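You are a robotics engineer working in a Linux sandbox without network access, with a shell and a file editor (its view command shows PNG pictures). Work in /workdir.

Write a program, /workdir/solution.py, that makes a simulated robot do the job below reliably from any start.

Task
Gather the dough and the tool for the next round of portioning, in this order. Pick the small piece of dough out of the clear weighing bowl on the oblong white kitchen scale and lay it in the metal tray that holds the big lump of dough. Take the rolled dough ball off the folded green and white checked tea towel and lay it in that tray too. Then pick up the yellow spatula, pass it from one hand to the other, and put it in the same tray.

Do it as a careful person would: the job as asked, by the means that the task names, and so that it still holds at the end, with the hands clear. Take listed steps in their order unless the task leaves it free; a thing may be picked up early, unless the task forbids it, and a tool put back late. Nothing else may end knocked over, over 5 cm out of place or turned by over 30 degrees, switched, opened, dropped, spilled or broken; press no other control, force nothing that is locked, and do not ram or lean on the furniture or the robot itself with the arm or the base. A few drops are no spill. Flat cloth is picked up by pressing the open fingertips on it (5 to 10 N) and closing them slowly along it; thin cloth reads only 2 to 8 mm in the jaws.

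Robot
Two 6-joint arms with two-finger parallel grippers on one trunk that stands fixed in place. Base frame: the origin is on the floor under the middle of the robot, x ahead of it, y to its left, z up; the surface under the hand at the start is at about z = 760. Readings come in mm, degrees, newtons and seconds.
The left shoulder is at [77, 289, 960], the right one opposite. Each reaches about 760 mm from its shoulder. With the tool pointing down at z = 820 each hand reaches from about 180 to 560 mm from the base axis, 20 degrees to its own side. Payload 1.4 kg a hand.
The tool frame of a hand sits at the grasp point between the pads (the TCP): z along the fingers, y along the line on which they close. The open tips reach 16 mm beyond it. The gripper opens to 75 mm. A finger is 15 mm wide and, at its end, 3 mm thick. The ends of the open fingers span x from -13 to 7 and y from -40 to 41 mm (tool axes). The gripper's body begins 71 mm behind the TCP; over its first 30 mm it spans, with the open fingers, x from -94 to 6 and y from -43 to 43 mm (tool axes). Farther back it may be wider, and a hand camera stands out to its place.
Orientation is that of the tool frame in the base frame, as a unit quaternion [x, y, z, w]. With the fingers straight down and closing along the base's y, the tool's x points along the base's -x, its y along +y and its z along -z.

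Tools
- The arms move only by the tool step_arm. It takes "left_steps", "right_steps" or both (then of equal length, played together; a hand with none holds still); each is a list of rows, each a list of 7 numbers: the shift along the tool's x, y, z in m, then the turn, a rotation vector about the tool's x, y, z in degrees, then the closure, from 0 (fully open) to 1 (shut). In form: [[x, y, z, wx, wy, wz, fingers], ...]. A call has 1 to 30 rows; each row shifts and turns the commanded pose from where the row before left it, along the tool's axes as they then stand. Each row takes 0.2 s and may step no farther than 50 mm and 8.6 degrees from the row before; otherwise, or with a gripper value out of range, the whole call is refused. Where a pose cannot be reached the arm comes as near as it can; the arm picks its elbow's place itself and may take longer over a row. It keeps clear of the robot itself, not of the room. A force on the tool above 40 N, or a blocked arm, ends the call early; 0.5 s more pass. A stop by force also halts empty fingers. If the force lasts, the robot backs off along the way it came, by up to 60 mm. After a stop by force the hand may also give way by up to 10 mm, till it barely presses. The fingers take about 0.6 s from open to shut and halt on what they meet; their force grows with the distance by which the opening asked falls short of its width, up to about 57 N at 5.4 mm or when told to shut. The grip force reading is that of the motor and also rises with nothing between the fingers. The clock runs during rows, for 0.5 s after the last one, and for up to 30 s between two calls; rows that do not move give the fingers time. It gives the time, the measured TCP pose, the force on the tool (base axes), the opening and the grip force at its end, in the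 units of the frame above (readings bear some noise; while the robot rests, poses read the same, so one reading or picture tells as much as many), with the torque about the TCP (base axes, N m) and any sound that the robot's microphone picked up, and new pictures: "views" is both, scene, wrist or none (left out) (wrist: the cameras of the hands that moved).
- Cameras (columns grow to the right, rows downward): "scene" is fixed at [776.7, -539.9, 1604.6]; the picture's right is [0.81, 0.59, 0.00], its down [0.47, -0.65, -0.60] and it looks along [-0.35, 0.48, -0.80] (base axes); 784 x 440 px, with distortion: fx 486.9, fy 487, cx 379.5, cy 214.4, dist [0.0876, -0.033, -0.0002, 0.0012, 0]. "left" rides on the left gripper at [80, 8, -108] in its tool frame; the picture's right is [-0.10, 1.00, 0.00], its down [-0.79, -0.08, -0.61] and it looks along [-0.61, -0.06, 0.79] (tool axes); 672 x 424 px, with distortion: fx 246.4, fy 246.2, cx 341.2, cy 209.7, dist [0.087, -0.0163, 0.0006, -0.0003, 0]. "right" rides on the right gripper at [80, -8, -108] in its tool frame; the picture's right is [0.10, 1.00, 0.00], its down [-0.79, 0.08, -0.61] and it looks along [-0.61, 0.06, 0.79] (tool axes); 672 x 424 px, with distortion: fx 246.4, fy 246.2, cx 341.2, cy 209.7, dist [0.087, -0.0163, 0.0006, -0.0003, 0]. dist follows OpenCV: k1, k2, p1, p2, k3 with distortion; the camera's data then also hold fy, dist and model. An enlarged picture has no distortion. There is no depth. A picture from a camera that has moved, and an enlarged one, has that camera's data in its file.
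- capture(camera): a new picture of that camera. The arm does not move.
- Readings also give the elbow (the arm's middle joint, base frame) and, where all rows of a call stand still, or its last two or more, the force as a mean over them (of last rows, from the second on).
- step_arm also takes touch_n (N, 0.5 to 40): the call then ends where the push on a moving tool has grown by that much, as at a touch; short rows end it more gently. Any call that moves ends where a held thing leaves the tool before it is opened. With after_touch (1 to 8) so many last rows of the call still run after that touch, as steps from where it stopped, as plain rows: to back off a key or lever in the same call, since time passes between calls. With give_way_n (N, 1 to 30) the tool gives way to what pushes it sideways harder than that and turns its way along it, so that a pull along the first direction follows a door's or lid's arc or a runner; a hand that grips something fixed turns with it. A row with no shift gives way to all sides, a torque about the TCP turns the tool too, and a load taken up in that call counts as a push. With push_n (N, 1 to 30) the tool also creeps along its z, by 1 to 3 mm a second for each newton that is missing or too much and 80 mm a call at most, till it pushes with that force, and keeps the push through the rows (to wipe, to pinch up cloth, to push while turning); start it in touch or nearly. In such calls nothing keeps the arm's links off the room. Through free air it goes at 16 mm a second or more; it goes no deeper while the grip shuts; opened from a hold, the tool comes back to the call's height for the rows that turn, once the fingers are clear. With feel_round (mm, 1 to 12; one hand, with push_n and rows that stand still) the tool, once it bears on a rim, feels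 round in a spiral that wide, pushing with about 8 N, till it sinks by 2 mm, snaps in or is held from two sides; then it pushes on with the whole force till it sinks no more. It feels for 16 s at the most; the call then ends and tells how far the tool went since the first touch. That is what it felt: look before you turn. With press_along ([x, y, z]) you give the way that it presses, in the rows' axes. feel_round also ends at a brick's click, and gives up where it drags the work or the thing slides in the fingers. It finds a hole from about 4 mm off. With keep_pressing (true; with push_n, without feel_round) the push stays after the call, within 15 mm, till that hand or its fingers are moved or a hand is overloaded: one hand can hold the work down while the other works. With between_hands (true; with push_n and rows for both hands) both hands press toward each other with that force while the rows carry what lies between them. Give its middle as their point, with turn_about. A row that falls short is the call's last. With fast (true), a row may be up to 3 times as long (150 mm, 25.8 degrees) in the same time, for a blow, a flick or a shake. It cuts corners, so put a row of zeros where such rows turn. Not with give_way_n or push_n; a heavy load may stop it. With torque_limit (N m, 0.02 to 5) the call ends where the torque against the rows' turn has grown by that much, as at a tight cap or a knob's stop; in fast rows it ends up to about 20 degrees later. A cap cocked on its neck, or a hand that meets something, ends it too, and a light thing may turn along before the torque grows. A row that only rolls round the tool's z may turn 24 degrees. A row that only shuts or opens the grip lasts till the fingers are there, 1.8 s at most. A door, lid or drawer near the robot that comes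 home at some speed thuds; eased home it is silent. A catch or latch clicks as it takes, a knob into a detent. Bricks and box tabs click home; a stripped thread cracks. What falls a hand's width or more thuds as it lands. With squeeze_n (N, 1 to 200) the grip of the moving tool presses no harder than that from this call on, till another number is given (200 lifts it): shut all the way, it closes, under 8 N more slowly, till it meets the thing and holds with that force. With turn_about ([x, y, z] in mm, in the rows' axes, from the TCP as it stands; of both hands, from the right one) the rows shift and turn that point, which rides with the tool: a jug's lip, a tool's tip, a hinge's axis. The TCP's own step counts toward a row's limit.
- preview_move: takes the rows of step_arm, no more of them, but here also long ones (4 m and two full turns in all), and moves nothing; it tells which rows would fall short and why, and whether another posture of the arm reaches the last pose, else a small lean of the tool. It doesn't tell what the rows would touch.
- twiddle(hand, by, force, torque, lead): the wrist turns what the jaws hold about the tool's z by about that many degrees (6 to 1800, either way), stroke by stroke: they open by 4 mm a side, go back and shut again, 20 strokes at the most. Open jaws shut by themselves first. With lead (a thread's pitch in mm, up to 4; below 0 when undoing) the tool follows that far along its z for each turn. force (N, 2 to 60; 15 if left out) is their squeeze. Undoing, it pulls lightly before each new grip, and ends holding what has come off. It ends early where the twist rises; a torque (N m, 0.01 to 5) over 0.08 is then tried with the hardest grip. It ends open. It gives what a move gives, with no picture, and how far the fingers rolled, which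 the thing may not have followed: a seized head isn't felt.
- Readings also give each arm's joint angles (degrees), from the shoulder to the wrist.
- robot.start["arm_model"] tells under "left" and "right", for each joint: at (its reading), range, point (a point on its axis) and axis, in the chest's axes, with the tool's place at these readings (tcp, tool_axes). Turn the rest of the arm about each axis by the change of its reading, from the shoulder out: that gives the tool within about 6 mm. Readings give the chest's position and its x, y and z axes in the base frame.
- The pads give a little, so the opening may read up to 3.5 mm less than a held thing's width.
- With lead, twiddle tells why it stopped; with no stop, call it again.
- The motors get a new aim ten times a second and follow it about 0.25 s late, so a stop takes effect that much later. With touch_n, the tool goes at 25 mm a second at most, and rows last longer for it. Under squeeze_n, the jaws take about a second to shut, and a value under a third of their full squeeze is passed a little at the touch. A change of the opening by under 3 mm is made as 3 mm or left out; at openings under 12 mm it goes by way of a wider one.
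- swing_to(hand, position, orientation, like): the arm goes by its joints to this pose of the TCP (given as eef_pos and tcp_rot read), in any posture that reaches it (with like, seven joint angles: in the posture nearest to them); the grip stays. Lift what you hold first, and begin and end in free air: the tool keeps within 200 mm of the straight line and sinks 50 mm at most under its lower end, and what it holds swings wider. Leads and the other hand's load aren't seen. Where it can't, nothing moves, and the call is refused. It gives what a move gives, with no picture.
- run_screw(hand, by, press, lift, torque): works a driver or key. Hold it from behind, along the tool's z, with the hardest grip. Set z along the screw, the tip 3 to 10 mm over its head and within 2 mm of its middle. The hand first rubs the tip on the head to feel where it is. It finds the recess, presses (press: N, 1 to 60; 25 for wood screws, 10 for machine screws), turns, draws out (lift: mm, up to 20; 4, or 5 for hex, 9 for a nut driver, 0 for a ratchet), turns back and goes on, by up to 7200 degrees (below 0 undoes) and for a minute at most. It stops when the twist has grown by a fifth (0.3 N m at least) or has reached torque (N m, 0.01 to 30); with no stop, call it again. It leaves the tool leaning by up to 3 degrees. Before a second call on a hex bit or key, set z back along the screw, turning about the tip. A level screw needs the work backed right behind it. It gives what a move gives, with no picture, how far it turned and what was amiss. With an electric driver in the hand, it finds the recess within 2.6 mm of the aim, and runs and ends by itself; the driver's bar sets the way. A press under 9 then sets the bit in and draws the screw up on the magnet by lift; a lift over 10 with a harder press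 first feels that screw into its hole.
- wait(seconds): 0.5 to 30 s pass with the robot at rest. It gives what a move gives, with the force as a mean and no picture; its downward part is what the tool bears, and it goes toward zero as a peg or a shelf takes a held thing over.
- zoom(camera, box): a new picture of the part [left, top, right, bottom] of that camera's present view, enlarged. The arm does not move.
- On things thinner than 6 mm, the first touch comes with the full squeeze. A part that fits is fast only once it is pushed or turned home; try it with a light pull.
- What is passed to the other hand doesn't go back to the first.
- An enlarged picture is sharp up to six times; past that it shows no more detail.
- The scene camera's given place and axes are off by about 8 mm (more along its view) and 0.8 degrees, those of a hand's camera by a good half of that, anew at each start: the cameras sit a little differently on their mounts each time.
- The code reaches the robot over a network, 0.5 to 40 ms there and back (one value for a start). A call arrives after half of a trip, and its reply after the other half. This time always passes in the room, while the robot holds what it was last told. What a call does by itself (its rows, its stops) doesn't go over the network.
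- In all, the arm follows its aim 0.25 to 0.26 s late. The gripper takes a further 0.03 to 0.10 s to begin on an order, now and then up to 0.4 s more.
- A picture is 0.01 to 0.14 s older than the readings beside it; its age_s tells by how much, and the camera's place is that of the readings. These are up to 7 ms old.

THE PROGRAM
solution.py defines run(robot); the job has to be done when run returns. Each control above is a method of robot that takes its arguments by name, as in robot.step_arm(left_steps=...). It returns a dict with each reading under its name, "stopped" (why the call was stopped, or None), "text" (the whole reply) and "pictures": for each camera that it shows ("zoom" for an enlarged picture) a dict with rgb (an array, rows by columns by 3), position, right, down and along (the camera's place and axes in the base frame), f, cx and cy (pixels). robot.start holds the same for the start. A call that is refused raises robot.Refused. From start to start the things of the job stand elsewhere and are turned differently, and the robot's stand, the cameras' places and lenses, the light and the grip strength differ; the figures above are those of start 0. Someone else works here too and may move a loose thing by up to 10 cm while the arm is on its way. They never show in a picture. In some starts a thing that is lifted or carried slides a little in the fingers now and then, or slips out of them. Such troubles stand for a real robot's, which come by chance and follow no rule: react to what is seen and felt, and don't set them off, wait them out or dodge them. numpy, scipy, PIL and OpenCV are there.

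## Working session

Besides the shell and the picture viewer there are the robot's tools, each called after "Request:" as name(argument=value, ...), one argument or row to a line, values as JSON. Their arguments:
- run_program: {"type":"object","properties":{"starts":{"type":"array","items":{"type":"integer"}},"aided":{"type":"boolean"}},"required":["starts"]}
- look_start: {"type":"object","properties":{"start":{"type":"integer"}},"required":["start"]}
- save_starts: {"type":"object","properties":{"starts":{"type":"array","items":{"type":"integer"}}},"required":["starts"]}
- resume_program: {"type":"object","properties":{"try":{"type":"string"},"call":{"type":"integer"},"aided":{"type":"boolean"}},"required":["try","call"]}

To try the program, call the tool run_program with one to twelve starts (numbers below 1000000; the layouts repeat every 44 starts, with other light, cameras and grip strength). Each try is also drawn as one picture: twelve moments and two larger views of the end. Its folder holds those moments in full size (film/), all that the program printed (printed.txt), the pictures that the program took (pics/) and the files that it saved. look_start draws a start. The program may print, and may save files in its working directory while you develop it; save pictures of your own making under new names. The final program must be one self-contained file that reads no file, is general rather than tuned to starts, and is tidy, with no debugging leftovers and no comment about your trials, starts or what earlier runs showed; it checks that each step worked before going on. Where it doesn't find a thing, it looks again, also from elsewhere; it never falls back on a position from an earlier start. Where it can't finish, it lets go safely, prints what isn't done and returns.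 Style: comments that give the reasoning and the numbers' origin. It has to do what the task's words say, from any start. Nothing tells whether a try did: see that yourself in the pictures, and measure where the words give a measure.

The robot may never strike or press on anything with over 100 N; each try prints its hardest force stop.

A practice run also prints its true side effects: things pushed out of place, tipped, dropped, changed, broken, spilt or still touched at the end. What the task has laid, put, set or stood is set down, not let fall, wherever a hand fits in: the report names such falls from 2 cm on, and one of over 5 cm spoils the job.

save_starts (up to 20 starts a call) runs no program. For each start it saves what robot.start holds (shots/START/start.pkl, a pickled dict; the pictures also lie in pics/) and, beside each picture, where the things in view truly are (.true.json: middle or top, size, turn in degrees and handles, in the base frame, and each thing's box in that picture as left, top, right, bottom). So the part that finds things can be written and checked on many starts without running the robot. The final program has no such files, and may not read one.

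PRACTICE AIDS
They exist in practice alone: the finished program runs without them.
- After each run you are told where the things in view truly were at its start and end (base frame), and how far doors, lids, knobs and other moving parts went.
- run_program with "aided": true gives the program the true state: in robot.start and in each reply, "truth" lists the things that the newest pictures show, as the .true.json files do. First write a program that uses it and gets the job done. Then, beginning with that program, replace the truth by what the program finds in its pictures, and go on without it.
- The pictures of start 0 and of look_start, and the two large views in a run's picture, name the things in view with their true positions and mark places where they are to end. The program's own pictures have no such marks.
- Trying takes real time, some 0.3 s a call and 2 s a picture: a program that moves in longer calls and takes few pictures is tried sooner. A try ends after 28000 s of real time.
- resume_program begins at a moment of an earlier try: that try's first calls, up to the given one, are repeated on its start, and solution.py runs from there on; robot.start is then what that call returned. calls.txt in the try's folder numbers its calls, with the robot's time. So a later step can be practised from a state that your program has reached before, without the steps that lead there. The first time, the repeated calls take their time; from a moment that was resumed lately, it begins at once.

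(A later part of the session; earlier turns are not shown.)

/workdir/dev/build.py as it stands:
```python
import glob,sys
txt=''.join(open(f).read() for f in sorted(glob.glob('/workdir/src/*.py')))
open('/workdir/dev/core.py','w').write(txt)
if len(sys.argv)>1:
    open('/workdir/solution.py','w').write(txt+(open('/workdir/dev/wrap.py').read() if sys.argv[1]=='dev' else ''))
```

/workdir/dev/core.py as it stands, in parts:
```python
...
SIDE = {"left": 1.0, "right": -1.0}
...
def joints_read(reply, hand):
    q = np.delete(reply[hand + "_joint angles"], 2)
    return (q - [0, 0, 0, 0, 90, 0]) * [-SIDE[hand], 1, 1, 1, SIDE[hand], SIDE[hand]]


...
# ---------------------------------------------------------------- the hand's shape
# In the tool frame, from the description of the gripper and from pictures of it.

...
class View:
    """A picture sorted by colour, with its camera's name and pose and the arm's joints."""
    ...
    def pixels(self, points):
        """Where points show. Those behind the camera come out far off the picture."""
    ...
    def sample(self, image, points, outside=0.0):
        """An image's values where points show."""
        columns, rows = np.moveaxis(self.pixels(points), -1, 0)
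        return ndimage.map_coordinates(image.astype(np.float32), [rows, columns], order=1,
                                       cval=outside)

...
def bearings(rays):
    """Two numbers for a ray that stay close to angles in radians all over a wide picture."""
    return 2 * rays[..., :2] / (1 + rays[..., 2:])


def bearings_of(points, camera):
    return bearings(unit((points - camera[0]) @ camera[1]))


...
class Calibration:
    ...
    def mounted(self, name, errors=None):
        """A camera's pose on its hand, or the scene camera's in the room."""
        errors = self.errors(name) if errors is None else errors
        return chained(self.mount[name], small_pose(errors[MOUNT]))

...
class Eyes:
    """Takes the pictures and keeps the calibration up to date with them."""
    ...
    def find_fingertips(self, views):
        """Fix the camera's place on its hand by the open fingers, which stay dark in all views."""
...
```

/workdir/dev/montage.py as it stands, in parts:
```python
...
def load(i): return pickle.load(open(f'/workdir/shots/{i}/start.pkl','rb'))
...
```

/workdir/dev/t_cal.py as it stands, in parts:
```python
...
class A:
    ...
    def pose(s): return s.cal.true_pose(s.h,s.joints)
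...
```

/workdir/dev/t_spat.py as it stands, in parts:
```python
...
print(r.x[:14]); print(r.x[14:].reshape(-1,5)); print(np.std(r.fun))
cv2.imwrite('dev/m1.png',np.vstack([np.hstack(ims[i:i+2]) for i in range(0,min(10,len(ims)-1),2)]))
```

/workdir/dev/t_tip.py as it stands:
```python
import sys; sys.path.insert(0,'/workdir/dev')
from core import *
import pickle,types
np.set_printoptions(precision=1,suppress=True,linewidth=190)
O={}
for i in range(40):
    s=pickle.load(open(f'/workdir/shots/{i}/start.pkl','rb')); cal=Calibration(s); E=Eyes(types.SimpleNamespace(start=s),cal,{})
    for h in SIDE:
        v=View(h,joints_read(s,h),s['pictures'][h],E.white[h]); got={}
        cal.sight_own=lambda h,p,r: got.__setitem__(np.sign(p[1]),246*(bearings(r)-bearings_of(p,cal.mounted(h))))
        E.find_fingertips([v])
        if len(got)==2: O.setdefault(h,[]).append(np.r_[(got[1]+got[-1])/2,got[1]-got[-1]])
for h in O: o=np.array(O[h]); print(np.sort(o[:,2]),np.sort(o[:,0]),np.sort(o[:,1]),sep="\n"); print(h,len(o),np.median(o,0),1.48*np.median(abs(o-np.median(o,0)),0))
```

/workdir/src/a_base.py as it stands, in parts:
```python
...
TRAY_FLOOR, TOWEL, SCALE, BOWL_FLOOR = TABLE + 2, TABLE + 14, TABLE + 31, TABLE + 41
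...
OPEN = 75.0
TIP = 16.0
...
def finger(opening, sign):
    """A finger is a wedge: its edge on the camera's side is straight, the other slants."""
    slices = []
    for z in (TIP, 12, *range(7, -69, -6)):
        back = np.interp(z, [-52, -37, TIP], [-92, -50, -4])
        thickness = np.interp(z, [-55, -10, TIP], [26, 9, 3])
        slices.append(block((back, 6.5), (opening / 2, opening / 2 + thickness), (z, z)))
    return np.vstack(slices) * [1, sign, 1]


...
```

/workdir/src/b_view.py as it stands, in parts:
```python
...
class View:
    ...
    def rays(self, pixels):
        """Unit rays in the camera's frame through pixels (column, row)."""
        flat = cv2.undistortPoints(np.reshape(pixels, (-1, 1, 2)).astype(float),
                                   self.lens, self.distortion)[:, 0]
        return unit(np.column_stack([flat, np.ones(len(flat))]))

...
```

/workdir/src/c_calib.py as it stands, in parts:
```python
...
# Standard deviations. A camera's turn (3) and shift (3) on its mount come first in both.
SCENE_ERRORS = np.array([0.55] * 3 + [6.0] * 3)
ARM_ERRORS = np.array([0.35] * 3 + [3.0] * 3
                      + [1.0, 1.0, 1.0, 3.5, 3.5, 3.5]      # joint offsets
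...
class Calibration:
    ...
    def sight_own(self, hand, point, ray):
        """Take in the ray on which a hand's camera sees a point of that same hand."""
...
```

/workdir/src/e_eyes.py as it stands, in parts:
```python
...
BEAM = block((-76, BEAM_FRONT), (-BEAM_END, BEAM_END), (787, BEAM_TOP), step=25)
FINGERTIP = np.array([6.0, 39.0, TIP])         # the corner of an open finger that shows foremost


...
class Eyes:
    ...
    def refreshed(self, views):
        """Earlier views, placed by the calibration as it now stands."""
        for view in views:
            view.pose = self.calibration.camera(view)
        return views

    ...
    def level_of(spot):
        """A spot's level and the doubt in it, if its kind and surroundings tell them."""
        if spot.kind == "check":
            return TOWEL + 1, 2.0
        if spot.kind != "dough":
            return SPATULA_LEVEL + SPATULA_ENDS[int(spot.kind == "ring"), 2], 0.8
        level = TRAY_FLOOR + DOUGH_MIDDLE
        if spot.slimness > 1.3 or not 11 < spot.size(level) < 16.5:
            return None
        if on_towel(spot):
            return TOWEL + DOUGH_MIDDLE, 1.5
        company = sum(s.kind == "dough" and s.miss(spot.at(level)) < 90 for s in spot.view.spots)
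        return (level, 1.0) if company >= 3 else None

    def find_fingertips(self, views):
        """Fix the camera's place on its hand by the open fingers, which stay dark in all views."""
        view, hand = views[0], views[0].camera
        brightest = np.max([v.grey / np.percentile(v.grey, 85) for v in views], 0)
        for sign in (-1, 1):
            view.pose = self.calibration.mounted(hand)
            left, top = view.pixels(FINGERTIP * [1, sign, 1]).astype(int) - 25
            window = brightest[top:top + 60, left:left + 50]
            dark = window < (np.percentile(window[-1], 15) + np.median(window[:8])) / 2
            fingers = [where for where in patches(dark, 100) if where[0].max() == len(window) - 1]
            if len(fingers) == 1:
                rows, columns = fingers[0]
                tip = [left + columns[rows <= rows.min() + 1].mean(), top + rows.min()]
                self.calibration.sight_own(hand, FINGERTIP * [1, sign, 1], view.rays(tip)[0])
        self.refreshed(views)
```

```bash
cd /workdir; cat > dev/t_tip2.py <<'E'
import sys; sys.path.insert(0,'/workdir/dev')
from core import *
import pickle,types
O=[]
for i in range(40):
    s=pickle.load(open(f'/workdir/shots/{i}/start.pkl','rb')); cal=Calibration(s); E=Eyes(types.SimpleNamespace(start=s),cal,{})
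    for h in SIDE:
        v=View(h,joints_read(s,h),s['pictures'][h],E.white[h]); got={}; im=s['pictures'][h]['rgb'][...,::-1].copy()
        def so(h,p,r):
            got[np.sign(p[1])]=246*(bearings(r)-bearings_of(p,cal.mounted(h)))
            cv2.circle(im,tuple(v.pixels(p).astype(int).tolist()),2,(0,255,0),-1); cv2.circle(im,tuple(v.pixels(v.pose[0]+v.pose[1]@r*100).round().astype(int).tolist()),2,(0,0,255),-1)
        cal.sight_own=so; E.find_fingertips([v]); im=im[120:330,170:510].copy(); cv2.putText(im,f'{i} {h} f={v.f:.0f} w={s[h+"_gripper_width"]}',(3,15),0,0.5,(255,0,0),1)
        if len(got)==2: O.append(((got[1]-got[-1])[0],im))
O.sort(key=lambda o:o[0]); ims=[o[1] for o in O[:8]+O[-8:]]
cv2.imwrite('dev/m1.png',np.vstack([np.hstack(ims[i:i+4]) for i in range(0,16,4)]))
E
python dev/t_tip2.py
```

```text
(no output)
```

View /workdir/dev/m1.png

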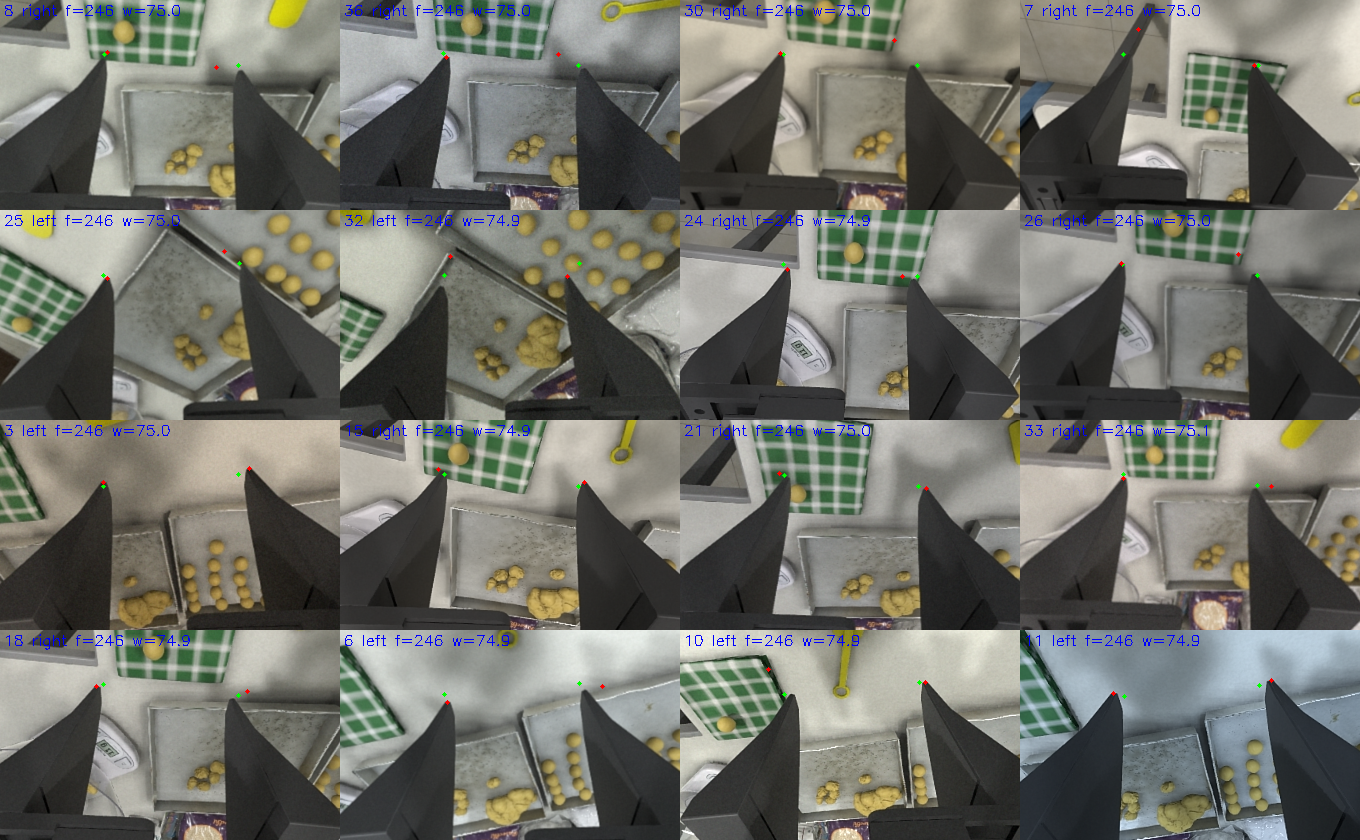

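```bash
cd /workdir; python - <<'E'
import sys; sys.path.insert(0,'/workdir/dev')
from core import *
import pickle,types
from scipy.optimize import least_squares
np.set_printoptions(precision=1,suppress=True,linewidth=190)
# measure the silhouette half a grey step from the finger, as (z, y) on the plane x=6.7, with the mount fixed by the tips
ims=[]
for st in (19,31,24):
    s=pickle.load(open(f'shots/{st}/start.pkl','rb'))
    for h in SIDE:
        cal=Calibration(s); cal.cov[cal.PARTS[h].start+5,cal.PARTS[h].start+5]=49; E=Eyes(types.SimpleNamespace(start=s),cal,{})
        L=pickle.load(open(f'runs/006_start{st}/log_{h}.pkl','rb')); V=[View(h,joints_read(l[1],h),l[2]['pictures'][h],E.white[h]) for l in L]
        E.find_fingertips(V); v=V[0]; v.pose=cal.mounted(h); B=np.max([x.grey/np.percentile(x.grey,85) for x in V],0)
        ys=np.arange(25,65,0.1); row=[]
        for sg in (-1,1):
            o=[]
            for z in (14,10,5,0,-5,-10,-20,-30):
                g=v.sample(B,np.c_[0*ys+6.5,sg*ys,0*ys+z]); d=ys[g<(g.min()+g.max())/2]; o.append((d.min(),d.max()))
            print(st,h,sg,np.array(o).T.ravel())
        ims.append(np.clip(B[140:340,170:510]*220,0,255).astype(np.uint8))
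cv2.imwrite('dev/m1.png',np.vstack([np.hstack(ims[:3]),np.hstack(ims[3:])]))
E
```

```text
19 left -1 [36.8 35.1 33.2 31.5 30.2 29.3 27.2 25.3 40.  40.7 41.6 42.6 43.6 44.3 48.1 52.4]
19 left 1 [36.9 35.9 34.8 33.8 33.1 32.6 31.3 30.2 40.  40.8 41.5 42.5 43.2 44.2 47.6 51.7]
19 right -1 [36.7 35.6 34.8 33.4 32.8 32.1 31.2 30.3 40.  40.6 41.6 42.6 43.4 44.3 47.7 51.6]
19 right 1 [36.5 34.8 32.9 31.1 29.8 28.9 26.9 25.  40.7 41.  41.9 42.8 43.7 44.5 48.4 52.3]
31 left -1 [36.7 35.2 33.4 31.9 30.9 29.8 27.8 26.1 40.5 41.1 42.  42.9 43.8 44.9 48.8 52.9]
31 left 1 [36.4 35.4 34.  32.8 31.8 31.  29.2 28.4 40.  40.3 41.2 42.1 43.2 44.  47.6 51.7]
31 right -1 [36.7 35.6 34.4 33.2 32.3 31.5 30.1 29.  40.4 41.  41.9 42.8 44.4 45.  48.2 52.5]
31 right 1 [36.6 35.  32.9 31.3 30.2 29.1 27.  25.1 40.2 40.9 41.8 42.7 43.6 44.6 48.6 52.7]
24 left -1 [36.8 35.2 33.6 31.8 30.7 29.7 27.7 25.9 40.2 40.8 41.6 42.5 43.4 44.3 48.3 52.1]
24 left 1 [36.6 35.7 34.3 33.2 32.7 32.  30.8 29.8 40.  40.7 41.5 42.4 43.3 44.1 48.  52. ]
24 right -1 [36.5 35.7 34.5 33.5 32.8 32.1 30.5 29.4 39.9 40.5 41.5 42.4 43.3 44.1 47.8 51.7]
24 right 1 [36.7 35.2 33.4 31.9 30.8 29.9 28.  26.2 40.3 41.  41.9 42.7 43.7 44.6 48.6 52.7]
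```

View /workdir/dev/m1.png

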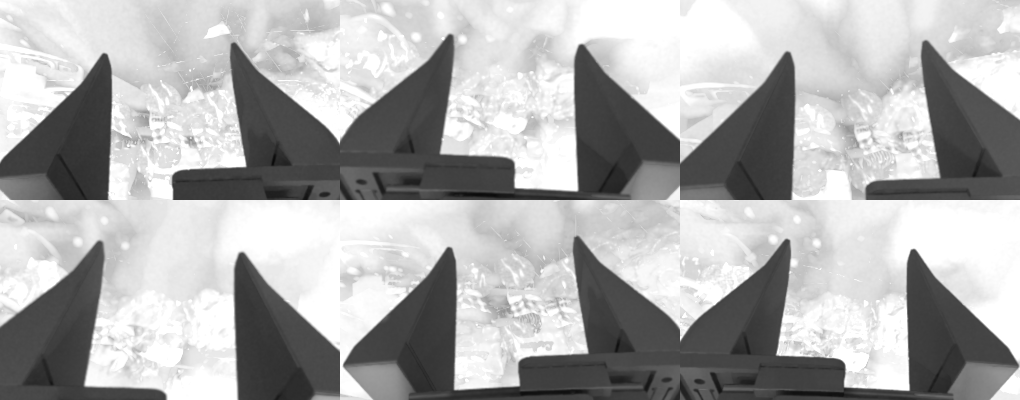

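```bash
cd /workdir; python - <<'E'
f='src/a_base.py'; s=open(f).read()
s=s.replace("np.interp(z, [-55, -10, TIP], [26, 9, 3])","np.interp(z, [-55, -10, TIP], [25, 7, 2.6])")
open(f,'w').write(s)
f='src/c_calib.py'; s=open(f).read()
s=s.replace("np.array([0.55] * 3 + [6.0] * 3)","np.array([0.55] * 3 + [4.5, 4.5, 9.0])").replace("np.array([0.35] * 3 + [3.0] * 3","np.array([0.35] * 3 + [3.0, 3.0, 7.0]")
open(f,'w').write(s)
f='src/e_eyes.py'; s=open(f).read()
s=s.replace("FINGERTIP = np.array([6.0, 39.0, TIP])         # the corner of an open finger that shows foremost\n","")
s=s.replace("return TOWEL + 1, 2.0","return TOWEL - 6, 2.0       # the cloth's middle lies lower than its folds")
a=s.index('    def find_fingertips')
s=s[:a]+'''    def find_fingertips(self, views):
        """Fix the camera's place on its hand by the open fingers, which stay dark in all views."""
        view, hand = views[0], views[0].camera
        brightest = np.max([v.grey / np.percentile(v.grey, 85) for v in views], 0).clip(0, 0.7)
        for sign in (-1, 1):
            view.pose = self.calibration.mounted(hand)
            points = finger(OPEN, sign)
            end = points[points[:, 2] > -12]
            tip = end[end[:, 2] > 5].mean(0)
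            # The finger's end as it should look, drawn eight times as fine, and sought 24 px round.
            corner = view.pixels(tip).astype(int) - [14, 20]
            outline = cv2.convexHull(((view.pixels(end) - corner + 0.5) * 8).astype("i"))
            drawing = cv2.fillConvexPoly(np.ones((256, 224), np.float32), outline, 0)
            drawing = cv2.resize(drawing, (28, 32), interpolation=cv2.INTER_AREA)
            left, top = corner - 24
            window = brightest[top:top + 80, left:left + 76].astype(np.float32)
            match = cv2.matchTemplate(window, drawing, cv2.TM_CCOEFF_NORMED)
            _, likeness, _, best = cv2.minMaxLoc(ndimage.zoom(match, 193 / 49))
            if likeness > 0.8:
                seen = view.rays(view.pixels(tip) + np.array(best) / 4 - 24)[0]
                self.calibration.sight_own(hand, tip, seen)
        self.refreshed(views)

'''
open(f,'w').write(s)
E
python dev/build.py; python dev/t_tip.py; python dev/t_cal.py | grep -E "tips|start|^ +(-1|4) "
```

```text
[-14.3  -8.5  -8.   -7.3  -6.1  -6.   -6.   -5.2  -4.4  -3.8  -3.4  -2.4  -1.8  -1.6  -1.6  -1.5  -1.5  -1.1  -1.   -0.    0.3   0.6   1.    1.    1.1   1.3   1.7   2.6   3.    3.5   3.5
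   4.5   6.4   9.3  18.9]
[-12.6  -8.8  -7.6  -7.5  -7.4  -6.3  -5.6  -5.3  -5.2  -4.6  -3.9  -3.3  -2.9  -1.9  -1.8  -1.6  -1.   -0.9  -0.4  -0.2   0.2   0.5   1.4   2.3   3.1   3.4   4.7   4.8   4.9   5.7   5.8
   8.3   8.9  11.8  12.4]
[-17.6  -5.1  -5.1  -4.4  -3.9  -3.6  -2.9  -2.7  -2.7  -2.7  -2.2  -1.   -0.6  -0.2  -0.2   0.2   0.5   0.6   0.9   1.3   1.4   2.3   2.4   2.5   3.7   4.1   4.5   4.9   6.1   7.2   8.4
   8.6   9.1  10.8  12.4]
left 35 [-0.9  0.6 -1.1  0.5] [6.4 4.9 4.2 1.2]
[-20.  -19.6  -6.5  -5.6  -3.5  -3.   -2.5  -1.9  -1.9  -1.4  -0.4  -0.2   0.3   0.6   1.2   1.3   2.    2.1   2.3   2.3   3.    3.2   3.8   4.    4.9   5.9   5.9   6.4   6.8   7.8  10.8]
[-12.8 -10.3  -8.   -7.8  -7.7  -6.1  -5.8  -5.2  -4.2  -4.2  -3.7  -2.9  -2.3  -2.2  -2.   -1.9  -1.7  -0.7  -0.6   0.1   0.8   1.4   2.1   2.9   2.9   3.7   4.9   5.4   5.6   6.7   8.4]
[-10.3  -9.4  -4.4  -3.7  -2.1  -1.8  -1.5  -1.2  -0.7  -0.5  -0.2   0.    0.5   0.8   1.8   2.3   2.3   2.8   3.1   3.9   4.    4.6   4.7   4.9   5.1   5.2   6.1   8.3  10.5  12.3  12.5]
right 31 [-1.9  2.3  1.3 -1.2] [5.9 4.2 4.8 2.6]
start 19 Counter({'check': 17, 'dough': 3, 'blade': 1, 'ring': 1})
   -1 24 21 25 mean [ 1.4  1.3  1.  -0.6 -1.2 -0.1] sd [1.  1.  0.7 0.2 0.3 0.4] 1.5 0.56
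   4 4 2 26 mean [ 1.4  1.3  1.  -0.6 -0.8  0.2] sd [0.9 1.  0.5 0.2 0.2 0.3] 1.2 0.26
   tips mean [ 1.8  3.8  3.  -0.2 -0.7  0.4] sd [0.7 1.  0.6 0.2 0.2 0.2] [-0.2 -0.1  0.3 -1.7 -0.1 -4.3]
   -1 25 23 29 mean [-5.  -0.4  4.5  0.8  0.2  1.3] sd [1.3 2.6 1.9 0.3 0.2 0.3] 1.3 0.39
   4 5 5 36 mean [-1.5  5.9  1.2  0.4  0.5  0.7] sd [1.7 1.8 2.1 0.2 0.1 0.2] 1.1 0.53
   tips mean [1.  3.1 1.4 0.2 0.2 0.4] sd [0.8 1.3 1.2 0.2 0.1 0.2] [-0.1  0.1 -0.1  1.1 -4.8 -5.9]
start 31 Counter({'check': 17, 'dough': 5, 'blade': 1, 'ring': 1})
   -1 23 23 29 mean [-10.5   3.1   2.3   0.4  -2.1  -0.3] sd [2.  2.8 1.  0.5 0.2 0.4] 1.6 0.7
   4 3 0 29 mean [-7.8 -2.7 -0.8  0.4 -0.5 -0.4] sd [2.6 3.1 2.1 0.3 0.2 0.3] 1.2 0.3
   tips mean [-6.1 -2.1  1.4  0.5 -0.4 -0.3] sd [0.8 1.5 1.1 0.3 0.2 0.3] [ 0.1  0.1  0.1  0.8 -5.   7.1]
   -1 23 21 34 mean [-9.2  4.5  1.5  0.4 -0.1 -0.1] sd [2.3 1.6 0.9 0.1 0.1 0.2] 1.3 0.43
   4 12 9 36 mean [-9.2  4.2  2.   0.2  0.5 -0.3] sd [2.6 1.6 2.4 0.1 0.1 0.2] 1.1 0.12
   tips mean [-6.4  3.5  4.3  0.5  0.2 -0.5] sd [1.2 1.  0.8 0.1 0.1 0.2] [ 0.1  0.1  0.1 -3.  -4.1  3.5]
start 24 Counter({'check': 16, 'dough': 6, 'blade': 1, 'ring': 1})
   -1 25 24 29 mean [-6.1  8.2 -0.2  0.5 -2.2  0. ] sd [2.2 3.8 2.8 0.3 0.2 0.4] 1.6 0.57
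   4 0 0 29 mean [-5.4  2.2  4.1  0.1 -0.7 -0.1] sd [1.4 2.  0.8 0.2 0.1 0.2] 1.2 0.1
   tips mean [-4.3  1.4  4.2  0.1 -0.7 -0. ] sd [1.3 2.1 0.7 0.2 0.1 0.2] [ 0.1 -0.   0.2  0.7 -1.3 -9. ]
   -1 22 20 31 mean [-2.2  2.9  4.4 -0.2 -0.5 -0.1] sd [0.7 0.9 1.2 0.2 0.1 0.1] 1.3 0.54
   4 12 12 33 mean [-2.5  3.7  0.5 -0.  -0.1 -0.1] sd [0.7 1.  0.6 0.1 0.1 0.1] 1.1 0.13
   tips mean [-2.1  3.5  1.9 -0.  -0.5 -0.2] sd [0.6 0.9 0.7 0.1 0.1 0.1] [-0.3  0.1  0.1 -0.5 -1.5 -6.7]
```

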